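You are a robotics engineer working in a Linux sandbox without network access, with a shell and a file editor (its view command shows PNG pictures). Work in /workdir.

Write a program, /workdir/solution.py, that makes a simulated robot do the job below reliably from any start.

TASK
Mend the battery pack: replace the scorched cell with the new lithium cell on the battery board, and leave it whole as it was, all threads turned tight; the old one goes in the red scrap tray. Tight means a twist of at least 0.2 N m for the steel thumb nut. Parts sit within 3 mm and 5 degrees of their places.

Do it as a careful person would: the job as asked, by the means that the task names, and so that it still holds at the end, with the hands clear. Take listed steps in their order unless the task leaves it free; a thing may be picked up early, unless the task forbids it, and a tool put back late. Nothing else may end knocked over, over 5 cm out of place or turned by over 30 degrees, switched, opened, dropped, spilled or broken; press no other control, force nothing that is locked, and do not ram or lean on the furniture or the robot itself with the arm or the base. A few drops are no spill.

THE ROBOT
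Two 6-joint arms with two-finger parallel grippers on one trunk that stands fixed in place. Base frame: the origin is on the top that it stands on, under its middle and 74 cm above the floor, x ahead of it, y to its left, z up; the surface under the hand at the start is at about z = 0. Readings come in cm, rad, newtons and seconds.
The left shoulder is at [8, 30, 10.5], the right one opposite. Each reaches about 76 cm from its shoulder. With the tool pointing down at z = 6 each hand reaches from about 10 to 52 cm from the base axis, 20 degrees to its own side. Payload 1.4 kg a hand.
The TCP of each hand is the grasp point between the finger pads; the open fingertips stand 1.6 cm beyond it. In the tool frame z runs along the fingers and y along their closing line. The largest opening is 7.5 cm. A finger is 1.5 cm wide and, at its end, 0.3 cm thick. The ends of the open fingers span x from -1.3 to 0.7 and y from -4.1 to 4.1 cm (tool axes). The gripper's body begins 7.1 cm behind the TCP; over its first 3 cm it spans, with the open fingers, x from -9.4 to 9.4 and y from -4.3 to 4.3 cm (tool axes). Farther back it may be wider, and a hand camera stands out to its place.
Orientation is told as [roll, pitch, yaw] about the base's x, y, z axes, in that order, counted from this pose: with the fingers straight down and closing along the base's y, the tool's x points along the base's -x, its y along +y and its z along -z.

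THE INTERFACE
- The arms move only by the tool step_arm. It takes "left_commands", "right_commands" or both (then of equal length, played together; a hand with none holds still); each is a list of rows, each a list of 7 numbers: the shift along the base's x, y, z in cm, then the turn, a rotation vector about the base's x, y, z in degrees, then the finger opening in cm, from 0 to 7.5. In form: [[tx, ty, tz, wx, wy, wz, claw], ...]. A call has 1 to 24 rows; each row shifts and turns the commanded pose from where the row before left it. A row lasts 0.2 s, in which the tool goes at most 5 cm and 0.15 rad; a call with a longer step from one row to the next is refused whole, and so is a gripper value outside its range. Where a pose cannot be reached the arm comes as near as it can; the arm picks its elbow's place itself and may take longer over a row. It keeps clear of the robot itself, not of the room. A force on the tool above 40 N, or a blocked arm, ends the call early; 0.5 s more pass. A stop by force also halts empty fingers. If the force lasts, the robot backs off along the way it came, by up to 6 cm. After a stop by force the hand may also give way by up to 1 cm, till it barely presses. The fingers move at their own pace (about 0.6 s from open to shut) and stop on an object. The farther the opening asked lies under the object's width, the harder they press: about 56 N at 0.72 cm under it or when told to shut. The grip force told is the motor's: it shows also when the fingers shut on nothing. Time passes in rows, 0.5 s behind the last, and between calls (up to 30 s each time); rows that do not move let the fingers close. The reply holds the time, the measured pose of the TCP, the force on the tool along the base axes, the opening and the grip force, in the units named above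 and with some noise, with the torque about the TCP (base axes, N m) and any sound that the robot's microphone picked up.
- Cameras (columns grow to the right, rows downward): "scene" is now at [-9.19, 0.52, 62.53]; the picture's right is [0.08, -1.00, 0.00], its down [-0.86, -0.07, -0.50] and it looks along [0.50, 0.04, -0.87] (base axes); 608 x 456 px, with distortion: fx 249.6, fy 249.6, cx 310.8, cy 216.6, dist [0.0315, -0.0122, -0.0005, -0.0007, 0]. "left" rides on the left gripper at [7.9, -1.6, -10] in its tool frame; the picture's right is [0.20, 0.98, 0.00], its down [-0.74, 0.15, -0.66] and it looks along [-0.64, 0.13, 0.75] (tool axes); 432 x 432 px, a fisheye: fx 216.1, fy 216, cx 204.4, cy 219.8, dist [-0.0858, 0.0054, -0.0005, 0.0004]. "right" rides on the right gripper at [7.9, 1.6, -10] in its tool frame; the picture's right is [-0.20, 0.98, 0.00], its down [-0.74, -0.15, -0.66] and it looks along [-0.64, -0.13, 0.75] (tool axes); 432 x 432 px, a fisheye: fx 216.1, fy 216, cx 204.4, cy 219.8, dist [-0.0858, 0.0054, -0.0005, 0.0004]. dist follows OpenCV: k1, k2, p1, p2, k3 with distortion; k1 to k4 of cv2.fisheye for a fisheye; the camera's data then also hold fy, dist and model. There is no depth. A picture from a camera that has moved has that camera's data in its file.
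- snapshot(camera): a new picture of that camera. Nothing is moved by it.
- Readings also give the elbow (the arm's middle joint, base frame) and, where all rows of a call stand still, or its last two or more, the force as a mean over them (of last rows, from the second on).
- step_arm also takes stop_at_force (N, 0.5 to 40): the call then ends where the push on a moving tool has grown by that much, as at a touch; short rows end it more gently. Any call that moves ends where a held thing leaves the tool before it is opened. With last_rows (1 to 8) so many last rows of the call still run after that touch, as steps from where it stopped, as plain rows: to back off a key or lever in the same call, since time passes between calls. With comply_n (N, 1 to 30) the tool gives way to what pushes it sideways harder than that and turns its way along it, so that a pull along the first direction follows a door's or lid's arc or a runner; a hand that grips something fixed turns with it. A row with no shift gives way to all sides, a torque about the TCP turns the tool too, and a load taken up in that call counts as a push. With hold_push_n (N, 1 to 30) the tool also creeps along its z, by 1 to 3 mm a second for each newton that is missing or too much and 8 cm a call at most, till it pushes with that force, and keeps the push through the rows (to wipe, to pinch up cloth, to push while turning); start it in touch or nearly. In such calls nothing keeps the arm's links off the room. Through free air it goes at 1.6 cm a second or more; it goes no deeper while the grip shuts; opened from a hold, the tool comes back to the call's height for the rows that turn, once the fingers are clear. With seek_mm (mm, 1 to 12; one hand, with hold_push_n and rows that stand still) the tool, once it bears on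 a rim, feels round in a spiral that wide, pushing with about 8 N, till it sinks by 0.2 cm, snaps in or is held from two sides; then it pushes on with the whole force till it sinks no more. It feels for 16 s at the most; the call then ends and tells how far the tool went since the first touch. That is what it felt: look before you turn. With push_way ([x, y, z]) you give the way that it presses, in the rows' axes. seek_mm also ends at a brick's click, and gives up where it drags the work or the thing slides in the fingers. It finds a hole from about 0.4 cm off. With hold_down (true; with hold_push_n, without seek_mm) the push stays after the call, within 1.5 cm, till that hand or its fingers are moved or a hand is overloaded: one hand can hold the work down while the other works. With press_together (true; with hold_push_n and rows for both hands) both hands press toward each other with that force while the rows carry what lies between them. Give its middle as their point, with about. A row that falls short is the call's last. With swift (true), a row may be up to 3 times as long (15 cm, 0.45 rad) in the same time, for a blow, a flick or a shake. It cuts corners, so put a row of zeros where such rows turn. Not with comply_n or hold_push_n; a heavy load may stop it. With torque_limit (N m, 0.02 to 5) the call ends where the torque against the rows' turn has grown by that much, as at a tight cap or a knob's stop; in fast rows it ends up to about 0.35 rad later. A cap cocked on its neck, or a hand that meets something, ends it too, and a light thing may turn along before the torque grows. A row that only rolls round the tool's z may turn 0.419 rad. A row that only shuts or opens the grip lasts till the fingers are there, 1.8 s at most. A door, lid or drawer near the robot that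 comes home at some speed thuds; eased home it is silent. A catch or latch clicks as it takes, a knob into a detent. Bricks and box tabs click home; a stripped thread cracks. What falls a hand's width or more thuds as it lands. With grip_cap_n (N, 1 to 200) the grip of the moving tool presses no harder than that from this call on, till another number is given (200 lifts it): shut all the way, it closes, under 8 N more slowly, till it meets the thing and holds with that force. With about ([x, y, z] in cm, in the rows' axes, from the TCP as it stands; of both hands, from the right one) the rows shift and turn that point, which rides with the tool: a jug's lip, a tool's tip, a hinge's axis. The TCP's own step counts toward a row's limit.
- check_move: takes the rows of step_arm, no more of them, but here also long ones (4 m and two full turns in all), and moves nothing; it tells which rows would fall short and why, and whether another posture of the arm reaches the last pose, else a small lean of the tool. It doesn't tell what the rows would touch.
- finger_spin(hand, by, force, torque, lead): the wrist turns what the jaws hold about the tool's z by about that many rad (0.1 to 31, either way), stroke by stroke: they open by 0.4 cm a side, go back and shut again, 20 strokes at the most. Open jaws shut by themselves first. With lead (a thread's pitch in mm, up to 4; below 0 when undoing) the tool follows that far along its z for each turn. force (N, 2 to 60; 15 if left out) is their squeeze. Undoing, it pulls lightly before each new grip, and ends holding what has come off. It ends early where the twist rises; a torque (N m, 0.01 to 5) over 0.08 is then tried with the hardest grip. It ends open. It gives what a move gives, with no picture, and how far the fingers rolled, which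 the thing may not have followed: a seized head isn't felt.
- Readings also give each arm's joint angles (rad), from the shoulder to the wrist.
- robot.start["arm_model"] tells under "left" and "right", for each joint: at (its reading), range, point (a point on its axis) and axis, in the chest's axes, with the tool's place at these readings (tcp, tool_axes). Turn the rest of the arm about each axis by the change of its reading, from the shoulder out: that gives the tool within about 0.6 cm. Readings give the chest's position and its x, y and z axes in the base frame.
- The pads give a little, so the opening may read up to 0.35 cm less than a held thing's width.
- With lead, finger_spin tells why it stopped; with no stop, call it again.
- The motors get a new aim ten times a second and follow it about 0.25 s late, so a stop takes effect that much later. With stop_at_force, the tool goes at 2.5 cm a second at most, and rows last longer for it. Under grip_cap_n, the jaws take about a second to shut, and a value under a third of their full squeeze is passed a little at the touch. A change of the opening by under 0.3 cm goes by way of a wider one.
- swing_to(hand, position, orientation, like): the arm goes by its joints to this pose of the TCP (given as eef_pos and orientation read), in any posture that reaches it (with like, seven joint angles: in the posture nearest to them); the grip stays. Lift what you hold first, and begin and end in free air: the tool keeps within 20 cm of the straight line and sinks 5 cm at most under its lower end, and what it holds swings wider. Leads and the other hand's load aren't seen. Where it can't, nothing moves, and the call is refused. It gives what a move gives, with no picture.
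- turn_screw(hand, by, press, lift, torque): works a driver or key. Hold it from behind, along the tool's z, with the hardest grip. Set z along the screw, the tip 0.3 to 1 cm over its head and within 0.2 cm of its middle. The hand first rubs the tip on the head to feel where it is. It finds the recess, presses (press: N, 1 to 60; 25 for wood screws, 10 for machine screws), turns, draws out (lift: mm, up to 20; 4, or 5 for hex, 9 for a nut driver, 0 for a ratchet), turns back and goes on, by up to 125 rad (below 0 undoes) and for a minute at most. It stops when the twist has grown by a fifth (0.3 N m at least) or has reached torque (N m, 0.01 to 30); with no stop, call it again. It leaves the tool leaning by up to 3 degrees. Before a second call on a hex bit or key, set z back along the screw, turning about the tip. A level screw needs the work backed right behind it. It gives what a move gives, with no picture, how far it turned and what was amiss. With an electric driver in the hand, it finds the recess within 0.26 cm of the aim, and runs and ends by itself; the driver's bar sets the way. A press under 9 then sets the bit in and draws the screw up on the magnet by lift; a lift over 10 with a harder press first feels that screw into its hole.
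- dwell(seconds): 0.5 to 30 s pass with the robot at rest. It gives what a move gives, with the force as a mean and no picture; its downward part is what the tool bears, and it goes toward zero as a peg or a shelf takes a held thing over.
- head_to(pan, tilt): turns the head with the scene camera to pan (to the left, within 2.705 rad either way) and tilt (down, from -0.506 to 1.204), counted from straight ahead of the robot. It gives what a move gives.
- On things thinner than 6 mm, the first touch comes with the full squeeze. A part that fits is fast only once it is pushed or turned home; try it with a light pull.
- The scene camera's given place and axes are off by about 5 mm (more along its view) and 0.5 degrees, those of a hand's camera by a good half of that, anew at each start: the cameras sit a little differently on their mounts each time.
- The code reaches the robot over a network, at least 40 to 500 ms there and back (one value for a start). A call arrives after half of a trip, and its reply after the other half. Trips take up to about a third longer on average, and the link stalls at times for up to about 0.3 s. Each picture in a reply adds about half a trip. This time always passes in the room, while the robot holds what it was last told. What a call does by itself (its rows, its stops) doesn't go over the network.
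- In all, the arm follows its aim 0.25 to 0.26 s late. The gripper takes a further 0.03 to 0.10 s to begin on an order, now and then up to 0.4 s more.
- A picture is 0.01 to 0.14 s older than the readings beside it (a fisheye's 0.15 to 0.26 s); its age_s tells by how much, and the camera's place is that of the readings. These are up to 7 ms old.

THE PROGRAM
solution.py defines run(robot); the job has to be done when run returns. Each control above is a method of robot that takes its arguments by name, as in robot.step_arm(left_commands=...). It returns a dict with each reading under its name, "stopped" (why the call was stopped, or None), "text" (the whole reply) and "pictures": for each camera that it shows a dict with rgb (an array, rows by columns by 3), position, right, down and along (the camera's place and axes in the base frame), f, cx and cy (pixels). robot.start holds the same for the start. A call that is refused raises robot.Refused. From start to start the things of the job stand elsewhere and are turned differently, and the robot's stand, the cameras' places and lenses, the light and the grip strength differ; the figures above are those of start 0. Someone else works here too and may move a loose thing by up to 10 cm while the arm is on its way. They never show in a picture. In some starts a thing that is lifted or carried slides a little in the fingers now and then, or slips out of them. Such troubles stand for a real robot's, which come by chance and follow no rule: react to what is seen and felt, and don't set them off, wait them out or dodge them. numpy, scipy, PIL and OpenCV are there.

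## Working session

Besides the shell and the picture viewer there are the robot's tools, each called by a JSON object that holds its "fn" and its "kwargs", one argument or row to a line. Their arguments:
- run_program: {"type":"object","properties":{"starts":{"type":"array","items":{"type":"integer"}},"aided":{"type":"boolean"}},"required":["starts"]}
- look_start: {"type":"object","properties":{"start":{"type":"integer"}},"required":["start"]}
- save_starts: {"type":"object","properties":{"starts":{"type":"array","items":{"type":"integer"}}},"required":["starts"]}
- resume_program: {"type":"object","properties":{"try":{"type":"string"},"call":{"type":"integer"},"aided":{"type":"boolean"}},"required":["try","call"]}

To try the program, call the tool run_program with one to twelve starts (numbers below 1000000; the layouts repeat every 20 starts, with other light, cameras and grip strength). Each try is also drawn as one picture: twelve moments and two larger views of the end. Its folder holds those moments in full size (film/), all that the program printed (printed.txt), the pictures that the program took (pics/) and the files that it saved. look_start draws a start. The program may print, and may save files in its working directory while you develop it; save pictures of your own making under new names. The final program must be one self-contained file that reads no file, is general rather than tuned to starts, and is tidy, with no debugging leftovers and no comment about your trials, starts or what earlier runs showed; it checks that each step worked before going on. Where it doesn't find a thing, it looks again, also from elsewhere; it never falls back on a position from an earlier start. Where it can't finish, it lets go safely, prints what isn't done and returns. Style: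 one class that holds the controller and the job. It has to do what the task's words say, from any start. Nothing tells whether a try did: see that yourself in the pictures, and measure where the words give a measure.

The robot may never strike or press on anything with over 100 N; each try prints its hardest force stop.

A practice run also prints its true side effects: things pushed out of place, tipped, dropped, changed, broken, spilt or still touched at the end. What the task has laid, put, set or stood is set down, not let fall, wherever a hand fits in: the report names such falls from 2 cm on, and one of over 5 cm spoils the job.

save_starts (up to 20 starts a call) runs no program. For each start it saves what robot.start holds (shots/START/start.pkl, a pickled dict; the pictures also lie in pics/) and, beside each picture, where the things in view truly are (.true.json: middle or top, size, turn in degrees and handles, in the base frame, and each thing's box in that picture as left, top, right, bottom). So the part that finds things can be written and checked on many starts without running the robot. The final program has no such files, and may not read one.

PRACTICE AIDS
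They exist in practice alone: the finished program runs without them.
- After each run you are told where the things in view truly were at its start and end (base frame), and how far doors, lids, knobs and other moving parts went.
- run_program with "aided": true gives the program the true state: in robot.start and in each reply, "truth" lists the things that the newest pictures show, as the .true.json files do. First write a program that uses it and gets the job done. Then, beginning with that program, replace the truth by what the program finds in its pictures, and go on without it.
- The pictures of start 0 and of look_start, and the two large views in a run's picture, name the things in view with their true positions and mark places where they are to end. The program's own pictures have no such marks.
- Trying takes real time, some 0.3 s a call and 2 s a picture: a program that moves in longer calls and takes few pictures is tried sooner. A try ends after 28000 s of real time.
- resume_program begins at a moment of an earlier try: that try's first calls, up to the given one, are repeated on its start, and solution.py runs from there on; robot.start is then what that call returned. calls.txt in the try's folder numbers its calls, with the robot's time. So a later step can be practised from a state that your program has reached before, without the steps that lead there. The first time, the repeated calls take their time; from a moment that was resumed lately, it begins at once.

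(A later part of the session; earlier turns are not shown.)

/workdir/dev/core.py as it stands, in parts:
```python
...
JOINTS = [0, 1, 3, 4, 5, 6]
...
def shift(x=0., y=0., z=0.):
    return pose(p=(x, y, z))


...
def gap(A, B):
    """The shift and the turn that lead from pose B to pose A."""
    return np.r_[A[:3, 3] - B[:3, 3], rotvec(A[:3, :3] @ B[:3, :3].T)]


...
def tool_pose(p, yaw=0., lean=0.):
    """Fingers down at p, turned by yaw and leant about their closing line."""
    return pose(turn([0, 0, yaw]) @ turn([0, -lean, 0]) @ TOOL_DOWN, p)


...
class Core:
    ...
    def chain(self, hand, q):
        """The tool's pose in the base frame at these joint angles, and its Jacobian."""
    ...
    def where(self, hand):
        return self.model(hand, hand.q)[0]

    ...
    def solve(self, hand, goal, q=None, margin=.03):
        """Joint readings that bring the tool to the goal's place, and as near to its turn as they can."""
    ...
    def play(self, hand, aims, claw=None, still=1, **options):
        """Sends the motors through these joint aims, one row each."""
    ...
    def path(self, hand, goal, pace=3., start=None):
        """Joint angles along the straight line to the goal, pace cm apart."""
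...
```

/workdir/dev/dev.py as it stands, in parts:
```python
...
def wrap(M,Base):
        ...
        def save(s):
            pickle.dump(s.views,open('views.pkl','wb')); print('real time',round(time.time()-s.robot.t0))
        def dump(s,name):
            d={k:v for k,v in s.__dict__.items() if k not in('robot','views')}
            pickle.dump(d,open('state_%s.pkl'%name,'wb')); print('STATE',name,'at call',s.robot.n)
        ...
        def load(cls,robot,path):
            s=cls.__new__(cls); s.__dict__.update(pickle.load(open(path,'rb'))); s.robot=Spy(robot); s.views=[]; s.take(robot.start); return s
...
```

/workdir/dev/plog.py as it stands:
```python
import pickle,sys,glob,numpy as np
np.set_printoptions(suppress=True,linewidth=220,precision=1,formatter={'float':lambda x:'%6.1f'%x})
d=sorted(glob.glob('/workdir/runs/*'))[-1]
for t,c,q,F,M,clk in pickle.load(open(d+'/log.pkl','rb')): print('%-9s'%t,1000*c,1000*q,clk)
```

```bash
cd /workdir; python3 dev/plog.py
```

```text
start     [   0.0    0.0    0.0    0.0    0.0    0.0] [  -3.7   16.5   -7.1    3.2  -11.7   18.6] 4.2
ramp      [   2.0    2.0   -2.0    2.0    2.0    2.0] [  -3.6   16.4   -6.9    3.2  -11.7   17.7] 5.0
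ramp      [   4.0    4.0   -4.0    4.0    4.0    4.0] [   1.0   14.3   -2.9    1.3   -8.0   15.2] 5.8
ramp      [   6.0    6.0   -6.0    6.0    6.0    6.0] [   0.5   14.3   -3.4    1.7   -8.0   14.8] 6.7
ramp      [   8.0    8.0   -8.0    8.0    8.0    8.0] [   0.7   14.0   -3.0    1.6   -8.0   15.0] 7.5
ramp      [  10.0   10.0  -10.0   10.0   10.0   10.0] [   1.0   14.3   -3.3    1.7   -8.0   15.2] 8.3
ramp      [  12.0   12.0  -12.0   12.0   12.0   12.0] [   4.3   14.5   -3.4    2.4   -4.9   13.6] 9.1
ramp      [  14.0   14.0  -14.0   14.0   14.0   14.0] [   5.0   15.1   -3.8    3.2   -3.3   15.4] 9.9
ramp      [  16.0   16.0  -16.0   16.0   16.0   16.0] [   9.7   16.4   -6.0    7.3    1.8   15.1] 10.7
ramp      [  18.0   18.0  -18.0   18.0   18.0   18.0] [   9.6   17.4   -7.5   10.0    1.6   15.0] 11.6
ramp      [  20.0   20.0  -20.0   20.0   20.0   20.0] [  10.0   16.8   -6.7    9.8    1.6   15.4] 12.4
ramp      [  22.0   22.0  -22.0   22.0   22.0   22.0] [  13.3   16.4   -6.0   13.9    4.7   14.9] 13.2
ramp      [  24.0   24.0  -24.0   24.0   24.0   24.0] [  15.3   15.8   -5.2   15.1    8.6   15.9] 14.0
ramp      [  26.0   26.0  -26.0   26.0   26.0   26.0] [  17.4   16.8   -7.3   16.2    8.6   16.0] 14.8
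ramp      [  28.0   28.0  -28.0   28.0   28.0   28.0] [  22.2   16.7  -11.7   18.5   14.7   16.8] 15.6
ramp      [  30.0   30.0  -30.0   30.0   30.0   30.0] [  23.6   17.8  -12.2   20.8   15.2   19.3] 16.4
ramp      [  32.0   32.0  -32.0   32.0   32.0   32.0] [  24.0   17.7  -12.2   20.8   15.2   19.7] 17.2
ramp      [  34.0   34.0  -34.0   34.0   34.0   34.0] [  26.3   18.0  -14.1   22.5   15.1   22.0] 18.1
ramp      [  36.0   36.0  -36.0   36.0   36.0   36.0] [  32.4   17.3  -12.9   22.3   24.3   30.2] 19.1
ramp      [  38.0   38.0  -38.0   38.0   38.0   38.0] [  32.3   19.7  -15.1   25.8   24.3   31.2] 19.9
ramp      [  40.0   40.0  -40.0   40.0   40.0   40.0] [  32.5   20.0  -15.9   26.2   24.3   31.4] 20.7
ramp      [  38.0   38.0  -38.0   38.0   38.0   38.0] [  33.2   25.5  -22.3   32.1   24.7   30.3] 21.5
ramp      [  36.0   36.0  -36.0   36.0   36.0   36.0] [  32.8   24.3  -21.1   29.4   24.1   29.8] 22.3
ramp      [  34.0   34.0  -34.0   34.0   34.0   34.0] [  32.8   24.3  -21.1   29.4   24.1   29.8] 23.1
ramp      [  32.0   32.0  -32.0   32.0   32.0   32.0] [  32.0   24.9  -22.0   29.6   24.1   31.0] 24.0
ramp      [  30.0   30.0  -30.0   30.0   30.0   30.0] [  30.2   25.9  -23.2   29.9   24.1   31.1] 24.8
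ramp      [  28.0   28.0  -28.0   28.0   28.0   28.0] [  30.2   25.9  -23.2   29.9   24.1   31.1] 25.6
ramp      [  26.0   26.0  -26.0   26.0   26.0   26.0] [  29.3   25.9  -23.2   29.9   24.1   30.3] 26.4
ramp      [  24.0   24.0  -24.0   24.0   24.0   24.0] [  27.2   24.4  -22.3   27.1   22.7   29.0] 27.2
ramp      [  22.0   22.0  -22.0   22.0   22.0   22.0] [  27.2   25.0  -22.6   26.9   22.7   29.0] 28.1
ramp      [  20.0   20.0  -20.0   20.0   20.0   20.0] [  27.2   25.0  -22.6   26.9   22.7   29.0] 28.9
ramp      [  18.0   18.0  -18.0   18.0   18.0   18.0] [  27.2   24.5  -22.0   25.9   23.3   29.1] 29.7
ramp      [  16.0   16.0  -16.0   16.0   16.0   16.0] [  25.5   25.4  -20.4   22.3   21.6   29.3] 30.5
ramp      [  14.0   14.0  -14.0   14.0   14.0   14.0] [  22.8   24.0  -17.0   17.6   21.0   28.5] 31.3
ramp      [  12.0   12.0  -12.0   12.0   12.0   12.0] [  22.6   23.7  -16.7   17.5   21.0   28.3] 32.1
ramp      [  10.0   10.0  -10.0   10.0   10.0   10.0] [  21.1   24.6  -17.7   18.1   21.9   28.9] 32.9
ramp      [   8.0    8.0   -8.0    8.0    8.0    8.0] [  17.5   25.3  -17.4   15.9   20.3   23.2] 33.7
ramp      [   6.0    6.0   -6.0    6.0    6.0    6.0] [  14.3   18.1   -8.2    8.9   16.5   15.9] 34.6
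ramp      [   4.0    4.0   -4.0    4.0    4.0    4.0] [  14.0   19.2   -8.8    8.4   16.5   15.5] 35.4
ramp      [   2.0    2.0   -2.0    2.0    2.0    2.0] [  14.0   19.2   -8.4    8.0   16.5   15.5] 36.2
ramp      [   0.0    0.0    0.0    0.0    0.0    0.0] [   4.9   18.4   -6.8    7.1    7.2   10.3] 37.2
ramp      [  -2.0   -2.0    2.0   -2.0   -2.0   -2.0] [   5.3   18.4   -6.8    7.1    7.2   10.8] 38.0
ramp      [  -4.0   -4.0    4.0   -4.0   -4.0   -4.0] [   3.9   14.9   -3.3    3.8    5.8    4.3] 38.9
ramp      [  -6.0   -6.0    6.0   -6.0   -6.0   -6.0] [   2.7   14.5   -3.6    3.4    4.1    3.1] 39.7
ramp      [  -8.0   -8.0    8.0   -8.0   -8.0   -8.0] [  -2.8   10.3   -0.2    1.2    1.3    0.6] 40.5
ramp      [ -10.0  -10.0   10.0  -10.0  -10.0  -10.0] [  -3.2    9.8   -0.3    0.8   -0.4    0.2] 41.3
ramp      [ -12.0  -12.0   12.0  -12.0  -12.0  -12.0] [  -3.7    8.6    2.2   -2.7   -0.2   -0.3] 42.1
ramp      [ -14.0  -14.0   14.0  -14.0  -14.0  -14.0] [  -3.9    8.8    2.3   -3.0   -0.2   -0.5] 42.9
ramp      [ -16.0  -16.0   16.0  -16.0  -16.0  -16.0] [  -8.2    7.0    5.1   -7.2   -5.4   -1.9] 43.7
ramp      [ -18.0  -18.0   18.0  -18.0  -18.0  -18.0] [  -8.8    6.1    6.1   -7.8   -6.2   -3.5] 44.5
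ramp      [ -20.0  -20.0   20.0  -20.0  -20.0  -20.0] [ -12.0    1.5    9.1  -11.4  -11.1  -10.7] 45.4
ramp      [ -22.0  -22.0   22.0  -22.0  -22.0  -22.0] [ -12.8    1.1    9.5  -11.9  -12.0   -9.4] 46.2
ramp      [ -24.0  -24.0   24.0  -24.0  -24.0  -24.0] [ -14.9    0.7    9.5  -11.6  -12.0  -11.6] 47.0
ramp      [ -26.0  -26.0   26.0  -26.0  -26.0  -26.0] [ -19.6   -5.4   14.3  -15.0  -16.1  -12.3] 47.8
ramp      [ -28.0  -28.0   28.0  -28.0  -28.0  -28.0] [ -21.5   -5.5   14.8  -15.4  -16.1  -14.2] 48.7
ramp      [ -30.0  -30.0   30.0  -30.0  -30.0  -30.0] [ -22.8  -16.2   25.6  -22.7  -18.8  -19.3] 49.5
ramp      [ -32.0  -32.0   32.0  -32.0  -32.0  -32.0] [ -23.4  -16.4   25.2  -25.6  -19.1  -21.9] 50.3
ramp      [ -34.0  -34.0   34.0  -34.0  -34.0  -34.0] [ -26.7  -16.0   27.6  -26.2  -19.2  -23.2] 51.1
ramp      [ -36.0  -36.0   36.0  -36.0  -36.0  -36.0] [ -30.4  -19.2   30.6  -30.8  -23.5  -24.7] 51.9
ramp      [ -38.0  -38.0   38.0  -38.0  -38.0  -38.0] [ -30.9  -21.2   31.2  -30.3  -25.2  -25.2] 52.8
ramp      [ -40.0  -40.0   40.0  -40.0  -40.0  -40.0] [ -30.9  -21.2   31.2  -30.3  -25.2  -25.2] 53.6
ramp      [ -38.0  -38.0   38.0  -38.0  -38.0  -38.0] [ -30.9  -21.2   31.6  -30.7  -25.2  -25.2] 54.4
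ramp      [ -36.0  -36.0   36.0  -36.0  -36.0  -36.0] [ -30.9  -21.2   31.6  -30.7  -25.2  -25.2] 55.2
ramp      [ -34.0  -34.0   34.0  -34.0  -34.0  -34.0] [ -30.9  -21.2   31.6  -30.7  -25.2  -25.2] 56.0
ramp      [ -32.0  -32.0   32.0  -32.0  -32.0  -32.0] [ -30.9  -21.8   32.3  -30.9  -25.2  -25.3] 56.8
ramp      [ -30.0  -30.0   30.0  -30.0  -30.0  -30.0] [ -27.9  -23.1   33.0  -31.4  -23.3  -24.3] 57.6
ramp      [ -28.0  -28.0   28.0  -28.0  -28.0  -28.0] [ -26.6  -23.6   33.5  -31.5  -23.3  -24.9] 58.5
ramp      [ -26.0  -26.0   26.0  -26.0  -26.0  -26.0] [ -28.7  -22.3   31.9  -29.5  -24.3  -25.1] 59.3
ramp      [ -24.0  -24.0   24.0  -24.0  -24.0  -24.0] [ -28.1  -22.1   31.3  -29.0  -24.3  -24.4] 60.1
ramp      [ -22.0  -22.0   22.0  -22.0  -22.0  -22.0] [ -25.1  -23.2   34.0  -30.2  -23.4  -22.5] 60.9
ramp      [ -20.0  -20.0   20.0  -20.0  -20.0  -20.0] [ -25.1  -23.2   34.0  -30.2  -23.4  -22.5] 61.7
ramp      [ -18.0  -18.0   18.0  -18.0  -18.0  -18.0] [ -24.5  -23.0   33.3  -29.7  -23.4  -21.8] 62.6
ramp      [ -16.0  -16.0   16.0  -16.0  -16.0  -16.0] [ -20.4  -21.7   30.7  -23.8  -21.5  -21.9] 63.4
ramp      [ -14.0  -14.0   14.0  -14.0  -14.0  -14.0] [ -20.3  -22.5   31.3  -23.6  -21.5  -21.7] 64.2
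ramp      [ -12.0  -12.0   12.0  -12.0  -12.0  -12.0] [ -20.3  -22.5   31.3  -23.6  -21.4  -21.7] 65.0
ramp      [ -10.0  -10.0   10.0  -10.0  -10.0  -10.0] [ -20.1  -22.8   31.3  -23.3  -21.4  -21.5] 65.8
ramp      [  -8.0   -8.0    8.0   -8.0   -8.0   -8.0] [ -20.2  -21.0   28.0  -17.8  -22.6  -23.8] 66.7
ramp      [  -6.0   -6.0    6.0   -6.0   -6.0   -6.0] [ -10.4  -21.2   26.1  -17.3  -17.1  -19.0] 67.5
ramp      [  -4.0   -4.0    4.0   -4.0   -4.0   -4.0] [  -9.9  -20.7   25.5  -16.1  -15.3  -16.5] 68.3
ramp      [  -2.0   -2.0    2.0   -2.0   -2.0   -2.0] [  -9.9  -21.1   26.1  -14.2  -15.5  -11.5] 69.1
ramp      [   0.0    0.0    0.0    0.0    0.0    0.0] [  -7.7  -21.3   25.9  -13.9  -15.4   -9.3] 69.9
ramp      [   2.0    2.0   -2.0    2.0    2.0    2.0] [  -7.1  -15.2   20.7  -11.1  -15.3   -8.7] 70.8
ramp      [   4.0    4.0   -4.0    4.0    4.0    4.0] [  -6.6  -14.6   19.8   -8.2  -14.6   -8.3] 71.6
ramp      [   6.0    6.0   -6.0    6.0    6.0    6.0] [  -5.8  -15.2   20.5   -9.2  -14.1   -9.5] 72.4
ramp      [   8.0    8.0   -8.0    8.0    8.0    8.0] [  -0.2   -5.5    6.7    1.7   -8.8   -6.9] 73.2
ramp      [  10.0   10.0  -10.0   10.0   10.0   10.0] [   1.3   -4.9    5.8    2.9   -7.0   -5.4] 74.0
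ramp      [  12.0   12.0  -12.0   12.0   12.0   12.0] [   1.3   -4.9    5.4    3.4   -7.0   -5.4] 74.8
ramp      [  14.0   14.0  -14.0   14.0   14.0   14.0] [   5.3   -3.8    4.5    3.2   -7.1   -1.4] 75.7
ramp      [  16.0   16.0  -16.0   16.0   16.0   16.0] [  10.5    2.6   -0.8   11.2    0.1    6.8] 76.5
ramp      [  18.0   18.0  -18.0   18.0   18.0   18.0] [  11.1    2.8   -1.0   12.4    1.8    7.5] 77.3
ramp      [  20.0   20.0  -20.0   20.0   20.0   20.0] [  13.2    3.2   -2.0   12.9    1.8    9.6] 78.1
rest      [  20.0   20.0  -20.0   20.0   20.0   20.0] [  13.8    2.2   -0.7   10.9    2.8   12.2] 79.3
rest      [  20.0   20.0  -20.0   20.0   20.0   20.0] [  12.5    1.2   -0.3   10.4    1.1   10.9] 80.6
rest      [  20.0   20.0  -20.0   20.0   20.0   20.0] [  12.9    1.2   -0.6   10.8    1.2    9.3] 81.9
rest      [  20.0   20.0  -20.0   20.0   20.0   20.0] [  13.1    1.5   -1.0   10.8    1.2    9.5] 83.1
dither1   [   0.0    0.0    0.0    0.0    0.0    0.0] [   2.5    9.6    2.3    0.3    0.7    0.9] 88.5
dither1   [   3.0    3.0   -3.0    3.0    3.0    3.0] [   3.3    6.1    4.3    0.3    4.0    5.7] 93.9
dither1   [   6.0    6.0   -6.0    6.0    6.0    6.0] [  10.1    5.2    5.9    0.6    9.2    8.5] 99.4
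dither1   [  -3.0   -3.0    3.0   -3.0   -3.0   -3.0] [   0.0   -0.6   13.0   -7.7    1.8    0.4] 104.8
dither1   [  10.0   10.0  -10.0   10.0   10.0   10.0] [   8.7   11.9   -6.5    9.1    9.8   12.2] 110.2
dither1   [   0.0    0.0    0.0    0.0    0.0    0.0] [   3.2    2.3    9.0   -4.5    1.7   -0.4] 115.6
dither2   [   0.0    0.0    0.0    0.0    0.0    0.0] [   3.8   -1.2   11.3   -3.6    3.0    2.2] 121.0
dither2   [   3.0    3.0   -3.0    3.0    3.0    3.0] [   6.7    5.5    5.4   -1.9    5.0    8.0] 126.5
dither2   [   6.0    6.0   -6.0    6.0    6.0    6.0] [   8.5   12.9   -4.6    3.2    7.0    6.9] 131.9
dither2   [  -3.0   -3.0    3.0   -3.0   -3.0   -3.0] [  -2.0    1.5   -1.1    0.2   -2.7   -3.7] 137.3
dither2   [  10.0   10.0  -10.0   10.0   10.0   10.0] [  11.3   15.2   -5.2    6.1    8.7   13.7] 142.7
dither2   [   0.0    0.0    0.0    0.0    0.0    0.0] [   0.9    2.7    2.5   -2.5    0.7   -0.8] 148.1
pulse1.0  [   0.9   -5.3    8.5   -2.5    0.7   -0.8] [  -0.5    3.1    2.0   -2.4    0.7   -0.2] 149.1
pulse1.0  [  -0.5   -4.9    8.0   -2.4    0.7   -0.2] [  -0.1    2.5    2.8   -2.5    0.7    0.2] 150.2
pulse1.0  [  -0.1   -5.5    8.8   -2.5    0.7    0.2] [  -0.1    2.5    2.8   -2.5    0.7    0.2] 151.2
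pulse1.0  [  -0.1   -5.5    8.8   -2.5    0.7    0.2] [   1.1    2.4    2.9   -2.5    0.7   -0.6] 152.2
pulse1.4  [   1.1   -5.6    8.9   -2.5    0.7   -0.6] [   2.6    2.5    2.7   -2.5    0.7    0.9] 153.2
pulse1.4  [   2.6   -5.5    8.7   -2.5    0.7    0.9] [   2.8    2.3    3.1   -2.6    0.7    1.1] 154.2
pulse1.4  [   2.8   -5.7    9.1   -2.6    0.7    1.1] [   1.8    2.1    3.3   -2.6    0.7    2.1] 155.2
pulse1.4  [   1.8   -5.9    9.3   -2.6    0.7    2.1] [   4.1    2.1    3.6   -3.0    0.6    4.4] 156.3
pulse1.8  [   4.1   -5.9    9.6   -3.0    0.6    4.4] [   5.7    2.0    3.8   -1.9    2.3    8.1] 157.3
pulse1.8  [   5.7   -6.0    9.8   -1.9    2.3    8.1] [   5.5    1.5    4.2   -0.5    2.6    8.9] 158.3
pulse1.8  [   5.5   -6.5   10.2   -0.5    2.6    8.9] [   4.1    1.3    4.4   -0.5    2.6    9.5] 159.3
pulse1.8  [   4.1   -6.7   10.4   -0.5    2.6    9.5] [   4.0    1.1    4.7   -0.6    2.6   11.3] 160.4
pulse2.2  [   4.0   -6.9   10.7   -0.6    2.6   11.3] [   4.4    0.8    5.0    1.3    3.8   12.7] 161.4
pulse2.2  [   4.4   -7.2   11.0    1.3    3.8   12.7] [   4.6    1.6    4.0    3.5    4.9   16.9] 162.4
pulse2.2  [   4.6   -6.4   10.0    3.5    4.9   16.9] [   6.2    1.0    4.9    3.7    5.7   21.5] 163.4
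pulse2.2  [   6.2   -7.0   10.9    3.7    5.7   21.5] [   7.8   -0.4    6.6    2.8    8.4   27.2] 164.4
pulse-1.0 [   7.8   -8.4   12.6    2.8    8.4   27.2] [   8.4   -1.2    8.1    2.2    8.4   27.8] 165.4
pulse-1.0 [   8.4   -9.2   14.1    2.2    8.4   27.8] [   7.7   -3.9   22.1   -1.1    8.0   27.2] 166.6
pulse-1.0 [   7.7  -11.9   28.1   -1.1    8.0   27.2] [   7.1   -4.0   31.6   -5.5    8.3   26.6] 167.6
pulse-1.0 [   7.1  -12.0   37.6   -5.5    8.3   26.6] [   7.4   -3.4   35.3   -6.1    8.3   27.0] 168.6
pulse-1.4 [   7.4  -11.4   41.3   -6.1    8.3   27.0] [   5.1   -6.4   47.6   -9.7    8.1   26.8] 169.6
pulse-1.4 [   5.1  -14.4   53.6   -9.7    8.1   26.8] [   5.2   -7.6   52.0  -10.0    8.7   27.0] 170.6
pulse-1.4 [   5.2  -15.6   58.0  -10.0    8.7   27.0] [   5.6   -8.2   53.1  -10.6    8.7   27.4] 171.6
pulse-1.4 [   5.6  -16.2   59.1  -10.6    8.7   27.4] [   4.9   -8.7   58.9  -11.5    8.3   24.8] 172.7
pulse-1.8 [   4.9  -16.7   64.9  -11.5    8.3   24.8] [   7.3  -12.9   71.6  -16.1    6.9   25.2] 173.7
pulse-1.8 [   7.3  -20.9   77.6  -16.1    6.9   25.2] [   7.1  -14.3   79.2  -19.3    6.2   25.1] 174.7
pulse-1.8 [   7.1  -22.3   85.2  -19.3    6.2   25.1] [   7.0  -17.8   90.1  -22.5    3.6   22.0] 175.7
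pulse-1.8 [   7.0  -25.8   96.1  -22.5    3.6   22.0] [   6.0  -22.7  101.5  -25.6    1.5   21.0] 176.7
pulse-2.2 [   6.0  -30.7  107.5  -25.6    1.5   21.0] [   5.0  -32.3  117.7  -31.6   -1.1   18.0] 177.7
pulse-2.2 [   5.0  -40.3  123.7  -31.6   -1.1   18.0] [   5.3  -42.9  136.3  -38.7   -1.6   16.2] 178.7
pulse-2.2 [   5.3  -50.9  142.3  -38.7   -1.6   16.2] [   5.8  -51.2  151.2  -43.6   -2.6   14.8] 179.7
pulse-2.2 [   5.8  -59.2  157.2  -43.6   -2.6   14.8] [   5.3  -62.1  166.3  -49.9   -5.9   13.1] 180.7
```

```bash
cd /workdir; cat > solution.py <<'EOF'
import sys; sys.path.insert(0,'/workdir/dev')
import core as M
from core import *
from dev import *
def run(robot):
    c=wrap(M,Core)(robot)
    c.log=[]
    try: go(c)
    finally: c.save(); pickle.dump(c.log,open('log.pkl','wb'))
def go(c):
    robot=c.robot; c.quiet=True
    c.board=shift(32,2,0)
    h=c.hands[1]
    def at(yaw,z): return shift(0,-14,z)@tool_pose((0,0,0),np.radians(yaw))
    c.play(h,c.path(h,at(100,13)),still=3)
    q0=h.q+np.array([0,-6,2,-1,-1,-1])/1000
    c.play(h,[q0]); T0=c.where(h); r0=h.q.copy()
    def L(tag): c.log.append((tag,h.q+h.slack-q0,h.q-r0,gap(c.where(h),T0)[:3],np.array(robot.last['right_joint angles'])[JOINTS],robot.last['clock']))
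    L('start')
    for j,seq in ((3,list(range(6,25,1))+list(range(8,-14,-2))),(4,list(range(6,25,1))+list(range(8,-14,-2))),(1,list(range(10,40,2))+list(range(0,-30,-3)))):
        base=h.q+h.slack
        for a in seq:
            aim=base.copy(); aim[j]=q0[j]+a/1000
            c.play(h,[aim],still=0); L('j%d'%j)
        aim[j]=q0[j]+h.q[j]-r0[j]; c.play(h,[aim],still=0); L('relax')
    for i in range(5): c.play(h,[],still=3); L('rest')
EOF
cat > dev/plog.py <<'EOF'
import pickle,sys,glob,numpy as np
np.set_printoptions(suppress=True,linewidth=220,precision=1,formatter={'float':lambda x:'%5.1f'%x})
d=sorted(glob.glob('/workdir/runs/*'))[-1]
L=pickle.load(open(d+'/log.pkl','rb'))
for t,c,q,p,raw,clk in L: print('%-6s'%t,1000*c,1000*q,10*p,np.round(1000*(raw-L[0][4])).astype(int),clk)
EOF
```

```text
(no output)
```

{"fn": "run_program", "kwargs": {
  "starts": [0]
}}

```text
start 0: the program ran to its end; ended at 84 s after 95 calls; force stops 0; side effects: none; picture: runs/011_start0/film.png
truly, at the start (base frame, cm): lithium cell middle [32.0, 5.6, 5.5], turned -90.0 degrees; lithium cell middle [32.0, 3.2, 5.5], turned -90.0 degrees; lithium cell middle [36.6, -10.3, 4.3], turned -96.0 degrees; lithium cell middle [32.0, -1.6, 5.5], turned -90.0 degrees; contact bar middle [32.0, 2.0, 9.2], turned -90.0 degrees; steel thumb nut middle [32.0, 8.8, 10.4], turned -90.0 degrees; steel thumb nut middle [32.0, -4.8, 10.4], turned -90.0 degrees; scorched cell middle [32.0, 0.8, 5.5], turned -90.0 degrees; scrap top [33.0, 26.0, 1.4], turned -90.0 degrees; red scrap tray middle [33.0, 26.0, 2.4], turned -90.0 degrees; cell holder middle [32.0, 2.0, 5.8], turned -90.0 degrees; battery board middle [35.0, 2.0, 1.3], turned -90.0 degrees; battery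 leaflet middle [65.9, -2.0, 13.3], turned -92.0 degrees
truly, at the end (base frame, cm): lithium cell middle [32.0, 5.6, 5.5], turned -90.0 degrees; lithium cell middle [32.0, 3.2, 5.5], turned -90.0 degrees; lithium cell middle [36.6, -10.3, 4.3], turned -96.0 degrees; lithium cell middle [32.0, -1.6, 5.5], turned -90.0 degrees; contact bar middle [32.0, 2.0, 9.2], turned -90.0 degrees; steel thumb nut middle [32.0, 8.8, 10.4], turned -90.0 degrees; steel thumb nut middle [32.0, -4.8, 10.4], turned -90.0 degrees; scorched cell middle [32.0, 0.8, 5.5], turned -90.0 degrees; scrap top [33.0, 26.0, 1.4], turned -90.0 degrees; red scrap tray middle [33.0, 26.0, 2.4], turned -90.0 degrees; cell holder middle [32.0, 2.0, 5.8], turned -90.0 degrees; battery board middle [35.0, 2.0, 1.3], turned -90.0 degrees; battery leaflet middle [65.9, -2.0, 13.3], turned -92.0 degrees
real time 72
```

```bash
cd /workdir; python3 dev/plog.py
```

```text
start  [  0.0   0.0   0.0   0.0   0.0   0.0] [  0.0   0.0   0.0   0.0   0.0   0.0] [  0.0   0.0   0.0] [0 0 0 0 0 0] 5.2
j3     [  0.0   0.0   0.0   6.0   0.0   0.0] [  0.2  -0.9   1.1  -0.2  -0.0   0.2] [ -0.2  -0.1  -0.0] [0 0 0 2 0 0] 6.0
j3     [  0.0   0.0   0.0   7.0   0.0   0.0] [ -0.6  -0.8   1.0  -0.2  -0.0   1.4] [ -0.1  -0.3  -0.0] [0 0 0 2 0 0] 6.9
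j3     [  0.0   0.0   0.0   8.0   0.0   0.0] [ -0.6  -0.8   1.0  -0.2  -0.0   1.4] [ -0.1  -0.3  -0.0] [0 0 2 2 0 0] 7.7
j3     [  0.0   0.0   0.0   9.0   0.0   0.0] [ -0.4  -1.1   1.8  -0.7  -0.0   1.6] [ -0.2  -0.3  -0.1] [0 0 2 2 0 0] 8.5
j3     [  0.0   0.0   0.0  10.0   0.0   0.0] [ -1.5  -1.9   4.0  -2.1  -0.0   0.5] [ -0.1  -0.7  -0.4] [-2  0  2  2  0  0] 9.3
j3     [  0.0   0.0   0.0  11.0   0.0   0.0] [ -1.9  -1.7   5.0  -1.6  -1.1   0.1] [ -0.4  -0.9  -0.7] [-2  0  4  2  0  0] 10.1
j3     [  0.0   0.0   0.0  12.0   0.0   0.0] [ -1.7  -2.0   5.4  -1.7  -1.1   0.3] [ -0.5  -0.9  -0.7] [-2  0  4  2  0  0] 10.9
j3     [  0.0   0.0   0.0  13.0   0.0   0.0] [ -1.5  -1.8   5.3  -1.3  -0.2   0.5] [ -0.5  -1.0  -0.7] [-2  0  4  2  0  0] 11.8
j3     [  0.0   0.0   0.0  14.0   0.0   0.0] [ -1.3  -2.1   5.6  -1.3  -0.2   0.7] [ -0.6  -1.0  -0.7] [-2  0  4  2  0  0] 12.6
j3     [  0.0   0.0   0.0  15.0   0.0   0.0] [ -2.3  -1.0   4.7   0.2  -1.3  -0.3] [ -0.6  -1.2  -0.8] [-2  0  4  2  0  0] 13.4
j3     [  0.0   0.0   0.0  16.0   0.0   0.0] [ -2.1  -1.3   5.1   0.1  -1.3  -0.1] [ -0.7  -1.2  -0.8] [-2  0  4  2  0  0] 14.2
j3     [  0.0   0.0   0.0  17.0   0.0   0.0] [ -2.1  -1.3   5.1   0.1  -1.3  -0.1] [ -0.7  -1.2  -0.8] [-2  0  4  2  0  0] 15.0
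j3     [  0.0   0.0   0.0  18.0   0.0   0.0] [ -1.4  -0.5   4.3   8.7  -0.9   0.6] [ -2.2  -2.3  -0.6] [-2  0  4 11  0  0] 16.1
j3     [  0.0   0.0   0.0  19.0   0.0   0.0] [ -1.1  -2.3   6.4   6.2  -0.7   0.9] [ -2.2  -2.2  -0.6] [-2  0  4 11  0  0] 16.9
j3     [  0.0   0.0   0.0  20.0   0.0   0.0] [ -1.0  -1.8   5.7   6.3  -0.7   0.9] [ -2.1  -2.1  -0.6] [-2  0  6  9  0  0] 17.8
j3     [  0.0   0.0   0.0  21.0   0.0   0.0] [ -1.0  -1.8   5.7   6.3  -0.7   0.9] [ -2.1  -2.1  -0.6] [-2  0  6  9  0  0] 18.6
j3     [  0.0   0.0   0.0  22.0   0.0   0.0] [ -1.3  -2.6   6.7   6.1  -0.7   0.7] [ -2.2  -2.3  -0.6] [-2 -1  6  9  0  0] 19.4
j3     [  0.0   0.0   0.0  23.0   0.0   0.0] [ -1.3  -2.6   6.7   6.1  -0.7   0.7] [ -2.2  -2.3  -0.6] [-2 -1  6  9  0  0] 20.2
j3     [  0.0   0.0   0.0  24.0   0.0   0.0] [ -1.1  -2.9   7.1   6.0  -0.7   0.9] [ -2.3  -2.3  -0.6] [-2 -1  6  9  0  0] 21.0
j3     [  0.0   0.0   0.0   8.0   0.0   0.0] [ -1.0  -1.8   6.1   5.9  -0.7   0.9] [ -2.1  -2.1  -0.7] [-2 -1  6  9  2  0] 21.9
j3     [  0.0   0.0   0.0   6.0   0.0   0.0] [ -2.9  -1.4   5.6   6.0  -0.7   1.1] [ -1.7  -2.5  -0.7] [-4 -1  6  9  0  0] 22.7
j3     [  0.0   0.0   0.0   4.0   0.0   0.0] [ -2.9  -1.4   5.6   6.0  -0.7   1.1] [ -1.7  -2.5  -0.7] [-4 -1  6  9  0  0] 23.5
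j3     [  0.0   0.0   0.0   2.0   0.0   0.0] [ -2.4  -1.4   5.6   6.0  -0.7   1.5] [ -1.8  -2.4  -0.7] [-4 -1  6  9  0  0] 24.3
j3     [  0.0   0.0   0.0   0.0   0.0   0.0] [ -2.4  -2.7   7.2  -0.6  -1.3  -0.4] [ -0.9  -1.5  -0.9] [-2 -1  6  2  0  0] 25.1
j3     [  0.0   0.0   0.0  -2.0   0.0   0.0] [ -2.5  -1.3   5.4  -0.3  -1.3  -0.5] [ -0.6  -1.3  -0.9] [-2 -1  6  2  0  0] 25.9
j3     [  0.0   0.0   0.0  -4.0   0.0   0.0] [ -2.0  -2.9   7.4  -2.3  -0.2   0.0] [ -0.6  -1.3  -0.9] [-2 -1  6  0  0  0] 26.7
j3     [  0.0   0.0   0.0  -6.0   0.0   0.0] [ -3.4  -3.2   7.4  -4.8  -0.9   0.6] [ -0.0  -1.2  -0.9] [-4 -1  6 -2  0  0] 27.5
j3     [  0.0   0.0   0.0  -8.0   0.0   0.0] [ -2.1  -3.5   8.1 -10.1  -1.2  -0.1] [  0.6  -0.1  -1.1] [-2 -1  7 -7  0  0] 28.3
j3     [  0.0   0.0   0.0 -10.0   0.0   0.0] [ -1.3  -3.6   8.2 -10.1  -1.2   0.7] [  0.4   0.1  -1.1] [ 0 -1  7 -7  0  0] 29.2
j3     [  0.0   0.0   0.0 -12.0   0.0   0.0] [ -1.3  -3.6   8.2 -10.1  -1.2   0.7] [  0.4   0.1  -1.1] [ 0 -1  6 -7  0  0] 30.0
relax  [  0.0   0.0   0.0 -10.1   0.0   0.0] [ -1.9  -3.3   7.4  -9.6  -1.2   0.1] [  0.6  -0.0  -1.0] [-2 -1  7 -7  0  0] 30.8
j4     [  0.0   0.0   0.0 -10.1   6.0   0.0] [ -3.7  -3.4   7.6  -9.7  -1.2   0.3] [  0.9  -0.5  -1.0] [-4 -1  7 -7  0  0] 31.6
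j4     [  0.0   0.0   0.0 -10.1   7.0   0.0] [ -3.7  -3.4   7.6  -9.7  -1.2   0.3] [  0.9  -0.5  -1.0] [-4 -1  7 -7  0  0] 32.4
j4     [  0.0   0.0   0.0 -10.1   8.0   0.0] [ -0.3  -3.4   7.8  -9.8   1.0  -0.2] [  0.5   0.1  -1.0] [ 0 -1  7 -7  2  0] 33.2
j4     [  0.0   0.0   0.0 -10.1   9.0   0.0] [ -1.6  -4.6   9.2 -11.3   0.7   0.4] [  0.7  -0.2  -1.0] [-2 -1  7 -7  2  0] 34.0
j4     [  0.0   0.0   0.0 -10.1  10.0   0.0] [ -1.6  -4.6   9.2 -11.3   0.7   0.4] [  0.7  -0.2  -1.0] [-2 -1  7 -7  2  0] 34.9
j4     [  0.0   0.0   0.0 -10.1  11.0   0.0] [ -2.7  -3.7   8.3 -11.0  -0.7  -0.6] [  0.9  -0.2  -1.1] [-2 -1  7 -9  2  0] 35.7
j4     [  0.0   0.0   0.0 -10.1  12.0   0.0] [ -2.5  -3.6   8.2 -12.6   0.4  -0.4] [  1.3  -0.0  -1.1] [ -2  -1   7 -10   2   0] 36.5
j4     [  0.0   0.0   0.0 -10.1  13.0   0.0] [ -3.1  -3.8   8.5 -12.7   0.4  -1.1] [  1.4  -0.2  -1.1] [ -2  -3   7 -10   2   0] 37.3
j4     [  0.0   0.0   0.0 -10.1  14.0   0.0] [ -2.9  -4.1   8.8 -12.8   0.4  -0.9] [  1.3  -0.2  -1.1] [ -2  -3   7 -10   2   0] 38.1
j4     [  0.0   0.0   0.0 -10.1  15.0   0.0] [ -3.1  -4.4   9.2 -12.8   0.4  -1.1] [  1.3  -0.3  -1.1] [ -2  -3   7 -10   2   0] 38.9
j4     [  0.0   0.0   0.0 -10.1  16.0   0.0] [ -2.1  -3.1   7.8 -11.4   4.3   0.0] [  1.5  -0.5  -1.0] [ -2  -3   7 -10   5   0] 39.8
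j4     [  0.0   0.0   0.0 -10.1  17.0   0.0] [ -1.4  -2.8   7.5 -11.4   4.3   0.7] [  1.4  -0.3  -1.0] [ -2  -3   7 -10   5   0] 40.6
j4     [  0.0   0.0   0.0 -10.1  18.0   0.0] [ -1.4  -2.8   7.5 -11.4   4.3   0.7] [  1.4  -0.3  -1.0] [ -2  -3   7 -10   5   0] 41.4
j4     [  0.0   0.0   0.0 -10.1  19.0   0.0] [ -1.4  -2.8   7.5 -11.4   4.3   0.7] [  1.4  -0.3  -1.0] [ -2  -3   7 -10   5   0] 42.2
j4     [  0.0   0.0   0.0 -10.1  20.0   0.0] [ -2.4  -2.5   7.0 -11.3   4.3   1.7] [  1.6  -0.5  -1.0] [ -4  -3   9 -10   5   0] 43.0
j4     [  0.0   0.0   0.0 -10.1  21.0   0.0] [ -2.6  -2.8   7.4 -11.4   4.3   1.5] [  1.6  -0.6  -1.0] [ -4  -3   9 -10   5   0] 43.8
j4     [  0.0   0.0   0.0 -10.1  22.0   0.0] [ -2.6  -2.8   7.8 -11.8   4.3   1.5] [  1.6  -0.6  -1.1] [ -4  -3   9 -10   5   0] 44.6
j4     [  0.0   0.0   0.0 -10.1  23.0   0.0] [ -2.6  -2.8   7.8 -11.8   4.3   1.5] [  1.6  -0.6  -1.1] [ -4  -3   9 -10   5   0] 45.5
j4     [  0.0   0.0   0.0 -10.1  24.0   0.0] [ -1.6  -4.1   9.7 -12.3   7.9   0.5] [  1.6  -1.0  -1.0] [ -2  -3   9 -10  10   0] 46.3
j4     [  0.0   0.0   0.0 -10.1   8.0   0.0] [ -0.5  -4.0   9.4 -12.3   7.9   1.6] [  1.4  -0.7  -1.0] [ -2  -3   9 -10   9   0] 47.1
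j4     [  0.0   0.0   0.0 -10.1   6.0   0.0] [ -0.3  -4.3   9.8 -12.4   7.9   1.8] [  1.3  -0.7  -1.0] [ -2  -3   9 -10   9   0] 47.9
j4     [  0.0   0.0   0.0 -10.1   4.0   0.0] [ -0.3  -4.3  10.2 -12.8   7.9   1.8] [  1.3  -0.7  -1.1] [ -2  -3   9 -10   9   0] 48.7
j4     [  0.0   0.0   0.0 -10.1   2.0   0.0] [  0.4  -4.3  10.3 -12.8   7.9   0.5] [  1.2  -0.5  -1.1] [  0  -3   9 -10   9   0] 49.5
j4     [  0.0   0.0   0.0 -10.1   0.0   0.0] [ -1.0  -5.2  11.0 -15.4   7.3   1.1] [  1.7  -0.5  -1.1] [ -2  -3   9 -12   9   0] 50.4
j4     [  0.0   0.0   0.0 -10.1  -2.0   0.0] [ -2.4  -5.4  11.2 -18.6   5.9  -0.3] [  2.4  -0.2  -1.2] [ -2  -3   9 -16   7   0] 51.2
j4     [  0.0   0.0   0.0 -10.1  -4.0   0.0] [ -2.4  -6.0  11.9 -18.8   5.9  -0.3] [  2.3  -0.3  -1.2] [ -2  -3   9 -16   7   0] 52.0
j4     [  0.0   0.0   0.0 -10.1  -6.0   0.0] [ -1.9  -5.3  11.1 -18.1   3.1   0.2] [  1.9   0.2  -1.3] [ -2  -3   9 -16   5   0] 52.8
j4     [  0.0   0.0   0.0 -10.1  -8.0   0.0] [ -0.6  -5.4  11.7 -18.5   3.1   1.5] [  1.6   0.5  -1.4] [  0  -3  11 -16   3   0] 53.6
j4     [  0.0   0.0   0.0 -10.1 -10.0   0.0] [ -0.6  -5.4  12.1 -18.9   3.1   1.5] [  1.6   0.5  -1.5] [  0  -3  11 -16   3   0] 54.4
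j4     [  0.0   0.0   0.0 -10.1 -12.0   0.0] [ -0.7  -5.0  11.5 -18.2   0.3   1.3] [  1.3   0.8  -1.6] [  0  -3  11 -16   2   0] 55.3
relax  [  0.0   0.0   0.0 -10.1   0.3   0.0] [ -1.6  -4.9  11.0 -17.8   0.3   0.5] [  1.5   0.6  -1.5] [ -2  -3  11 -16   2   0] 56.1
j1     [  0.0  10.0   0.0 -10.1   0.3   0.0] [  0.0  -5.0  12.0 -18.6   0.3   0.1] [  1.2   1.0  -1.7] [  0  -3  11 -16   2   0] 56.9
j1     [  0.0  12.0   0.0 -10.1   0.3   0.0] [  0.0  -5.0  12.0 -18.6   0.3   0.1] [  1.2   1.0  -1.7] [  0  -3  11 -16   2   0] 57.7
j1     [  0.0  14.0   0.0 -10.1   0.3   0.0] [ -1.0  -5.3  12.7 -19.1   0.3   1.1] [  1.3   0.7  -1.8] [  0  -3  11 -16   2   0] 58.6
j1     [  0.0  16.0   0.0 -10.1   0.3   0.0] [ -1.4  -5.2  13.0 -19.5   0.3   0.7] [  1.4   0.6  -1.9] [ -2  -3  11 -16   2   0] 59.4
j1     [  0.0  18.0   0.0 -10.1   0.3   0.0] [ -2.8  -4.8  12.6 -19.4   0.3   1.3] [  1.7   0.3  -1.9] [ -2  -3  11 -16   2   0] 60.2
j1     [  0.0  20.0   0.0 -10.1   0.3   0.0] [  0.1  -2.8  10.0 -17.7   2.0   0.2] [  1.6   1.0  -1.8] [  0  -3  11 -16   3   0] 61.0
j1     [  0.0  22.0   0.0 -10.1   0.3   0.0] [  0.7  -2.6   9.7 -17.6   2.0   0.8] [  1.5   1.2  -1.8] [  0  -3  11 -16   3   0] 61.8
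j1     [  0.0  24.0   0.0 -10.1   0.3   0.0] [  0.5  -2.3   9.7 -18.0   2.0   0.6] [  1.6   1.2  -1.9] [  0  -3  11 -17   3   0] 62.6
j1     [  0.0  26.0   0.0 -10.1   0.3   0.0] [ -1.0   2.4   9.2 -16.9   1.0   1.1] [  1.7   0.9  -3.2] [  0   2  11 -16   2   0] 63.4
j1     [  0.0  28.0   0.0 -10.1   0.3   0.0] [ -1.2   2.7   8.9 -16.8   1.0   0.9] [  1.8   0.9  -3.2] [  0   2  11 -16   2   0] 64.3
j1     [  0.0  30.0   0.0 -10.1   0.3   0.0] [ -0.4   2.6   9.3 -17.2   1.0  -0.3] [  1.7   1.1  -3.3] [  0   2  11 -16   2   0] 65.1
j1     [  0.0  32.0   0.0 -10.1   0.3   0.0] [ -2.7   3.3   9.2 -17.8   1.0   1.3] [  2.2   0.6  -3.5] [ -2   4  11 -17   2   0] 65.9
j1     [  0.0  34.0   0.0 -10.1   0.3   0.0] [ -1.6   6.5  11.1 -18.4   0.5   0.4] [  1.8   0.8  -4.9] [ -2   7  11 -17   2   0] 66.7
j1     [  0.0  36.0   0.0 -10.1   0.3   0.0] [ -2.2   7.4  11.3 -19.0   1.4   1.9] [  2.0   0.6  -5.2] [ -2   9  11 -17   2   0] 67.5
j1     [  0.0  38.0   0.0 -10.1   0.3   0.0] [  0.3   6.1  13.7 -21.0   1.9   0.3] [  1.6   1.1  -5.4] [  0   9  11 -17   2   0] 68.4
j1     [  0.0   0.0   0.0 -10.1   0.3   0.0] [ -1.8   4.7  13.7 -20.6   0.2   0.2] [  1.7   0.7  -5.0] [ -2   7  11 -17   2   0] 69.2
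j1     [  0.0  -3.0   0.0 -10.1   0.3   0.0] [ -1.1   4.9  12.6 -19.7   0.2   0.9] [  1.6   0.9  -4.8] [  0   7  11 -17   2   0] 70.0
j1     [  0.0  -6.0   0.0 -10.1   0.3   0.0] [ -0.4   1.5  12.8 -19.6   1.0   1.6] [  1.4   0.9  -3.8] [ -2   2  13 -17   2   0] 70.8
j1     [  0.0  -9.0   0.0 -10.1   0.3   0.0] [ -0.9  -1.4  14.1 -20.8   0.4   1.1] [  1.4   0.8  -3.3] [ -2   0  13 -17   2   0] 71.6
j1     [  0.0 -12.0   0.0 -10.1   0.3   0.0] [ -1.3  -1.3  12.8 -19.5   0.4   0.7] [  1.5   0.7  -3.0] [ -2   0  13 -17   2   0] 72.5
j1     [  0.0 -15.0   0.0 -10.1   0.3   0.0] [ -2.6  -1.2  11.5 -18.3   0.4  -0.5] [  1.8   0.4  -2.7] [ -4   0  13 -17   2   0] 73.3
j1     [  0.0 -18.0   0.0 -10.1   0.3   0.0] [ -0.6  -3.2  13.2 -19.8   1.5   1.5] [  1.4   0.7  -2.5] [ -2  -1  13 -17   2   0] 74.1
j1     [  0.0 -21.0   0.0 -10.1   0.3   0.0] [ -0.4 -16.9  13.9 -21.7   0.4   0.8] [  1.3   0.9   1.3] [  0 -15  13 -17   2   0] 74.9
j1     [  0.0 -24.0   0.0 -10.1   0.3   0.0] [ -0.8 -15.6  12.3 -19.7  -0.7   0.4] [  1.2   0.9   1.3] [  0 -15  13 -17   2   0] 75.7
j1     [  0.0 -27.0   0.0 -10.1   0.3   0.0] [  0.1 -14.6  10.9 -18.3   1.0   1.2] [  1.2   0.9   1.4] [  0 -15  13 -17   2   0] 76.5
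relax  [  0.0 -14.6   0.0 -10.1   0.3   0.0] [ -1.0 -15.3  11.9 -19.6  -0.7   0.2] [  1.3   0.9   1.3] [  0 -15  13 -17   2   0] 77.4
rest   [  0.0 -14.6   0.0 -10.1   0.3   0.0] [ -1.0 -15.9  13.0 -20.2  -0.7   0.2] [  1.2   0.8   1.2] [  0 -15  13 -17   2   0] 78.6
rest   [  0.0 -14.6   0.0 -10.1   0.3   0.0] [ -1.0 -15.9  13.0 -20.2  -0.7   0.2] [  1.2   0.8   1.2] [  0 -15  13 -17   2   0] 79.8
rest   [  0.0 -14.6   0.0 -10.1   0.3   0.0] [ -0.8 -16.2  13.4 -20.3  -0.7   0.4] [  1.1   0.8   1.2] [  0 -15  13 -17   2   0] 81.0
rest   [  0.0 -14.6   0.0 -10.1   0.3   0.0] [ -0.8 -16.2  13.4 -20.3  -0.7   0.4] [  1.1   0.8   1.2] [  0 -15  13 -17   2   0] 82.2
rest   [  0.0 -14.6   0.0 -10.1   0.3   0.0] [ -1.0 -16.4  13.7 -20.3  -0.7   0.2] [  1.1   0.7   1.2] [  0 -15  14 -17   2   0] 83.5
```

```bash
cd /workdir; cat > solution.py <<'EOF'
import sys; sys.path.insert(0,'/workdir/dev')
import core as M
from core import *
from dev import *
def run(robot):
    c=wrap(M,Core)(robot)
    c.log=[]
    try: go(c)
    finally: c.save(); pickle.dump(c.log,open('log.pkl','wb'))
def go(c):
    robot=c.robot; c.quiet=True
    c.board=shift(32,2,0)
    h=c.hands[1]
    def at(yaw,z): return shift(0,-14,z)@tool_pose((0,0,0),np.radians(yaw))
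    c.play(h,c.path(h,at(100,13)),still=3)
    q0=h.q+np.array([0,-6,2,-1,-1,-1])/1000
    c.play(h,[q0]); T0=c.where(h); r0=h.q.copy()
    def L(tag): c.log.append((tag,h.q+h.slack-q0,h.q-r0,gap(c.where(h),T0)[:3],np.array(robot.last['right_joint angles'])[JOINTS],robot.last['clock']))
    L('start')
    kick=np.array([0,0,0,0,0,.03]); k=1
    for j,seq in ((3,list(range(6,30,2))+list(range(8,-14,-2))),(4,list(range(6,30,2))+list(range(8,-14,-2))),(1,list(range(14,40,2))+list(range(0,-30,-3)))):
        base=h.q+h.slack
        for a in seq:
            aim=base.copy(); aim[j]=q0[j]+a/1000; k=-k
            c.play(h,[aim+k*kick,aim],still=0); L('j%d'%j)
        aim[j]=q0[j]+h.q[j]-r0[j]; c.play(h,[aim+kick,aim],still=0); L('relax')
    for i in range(3): c.play(h,[],still=3); L('rest')
    # repeatability
    J=c.chain(h,q0)[1]
    for d in ([0,0,2],[0,0,2],[0,0,2],[0,0,2],[0,0,.9],[0,0,.9],[0,0,.9]):
        dq=np.linalg.solve(J,np.r_[d,0,0,0])
        c.play(h,[q0+dq,q0+dq,q0+dq,q0+dq/2,q0],still=0); L('rep')
    # pure translation ramp without kicks
    dq=np.linalg.solve(J,np.r_[0,0,-.03,0,0,0])
    for i in range(1,20): c.play(h,[q0+i*dq],still=0); L('down')
EOF
```

```text
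(no output)
```

{"fn": "run_program", "kwargs": {
  "starts": [0]
}}

```text
start 0: the program ran to its end; ended at 110 s after 103 calls; force stops 0; side effects: none; picture: runs/012_start0/film.png
truly, at the start (base frame, cm): lithium cell middle [32.0, 5.6, 5.5], turned -90.0 degrees; lithium cell middle [32.0, 3.2, 5.5], turned -90.0 degrees; lithium cell middle [36.6, -10.3, 4.3], turned -96.0 degrees; lithium cell middle [32.0, -1.6, 5.5], turned -90.0 degrees; contact bar middle [32.0, 2.0, 9.2], turned -90.0 degrees; steel thumb nut middle [32.0, 8.8, 10.4], turned -90.0 degrees; steel thumb nut middle [32.0, -4.8, 10.4], turned -90.0 degrees; scorched cell middle [32.0, 0.8, 5.5], turned -90.0 degrees; scrap top [33.0, 26.0, 1.4], turned -90.0 degrees; red scrap tray middle [33.0, 26.0, 2.4], turned -90.0 degrees; cell holder middle [32.0, 2.0, 5.8], turned -90.0 degrees; battery board middle [35.0, 2.0, 1.3], turned -90.0 degrees; battery leaflet middle [65.9, -2.0, 13.3], turned -92.0 degrees
truly, at the end (base frame, cm): lithium cell middle [32.0, 5.6, 5.5], turned -90.0 degrees; lithium cell middle [32.0, 3.2, 5.5], turned -90.0 degrees; lithium cell middle [36.6, -10.3, 4.3], turned -96.0 degrees; lithium cell middle [32.0, -1.6, 5.5], turned -90.0 degrees; contact bar middle [32.0, 2.0, 9.2], turned -90.0 degrees; steel thumb nut middle [32.0, 8.8, 10.4], turned -90.0 degrees; steel thumb nut middle [32.0, -4.8, 10.4], turned -90.0 degrees; scorched cell middle [32.0, 0.8, 5.5], turned -90.0 degrees; scrap top [33.0, 26.0, 1.4], turned -90.0 degrees; red scrap tray middle [33.0, 26.0, 2.4], turned -90.0 degrees; cell holder middle [32.0, 2.0, 5.8], turned -90.0 degrees; battery board middle [35.0, 2.0, 1.3], turned -90.0 degrees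; battery leaflet middle [65.9, -2.0, 13.3], turned -92.0 degrees
real time 102
```

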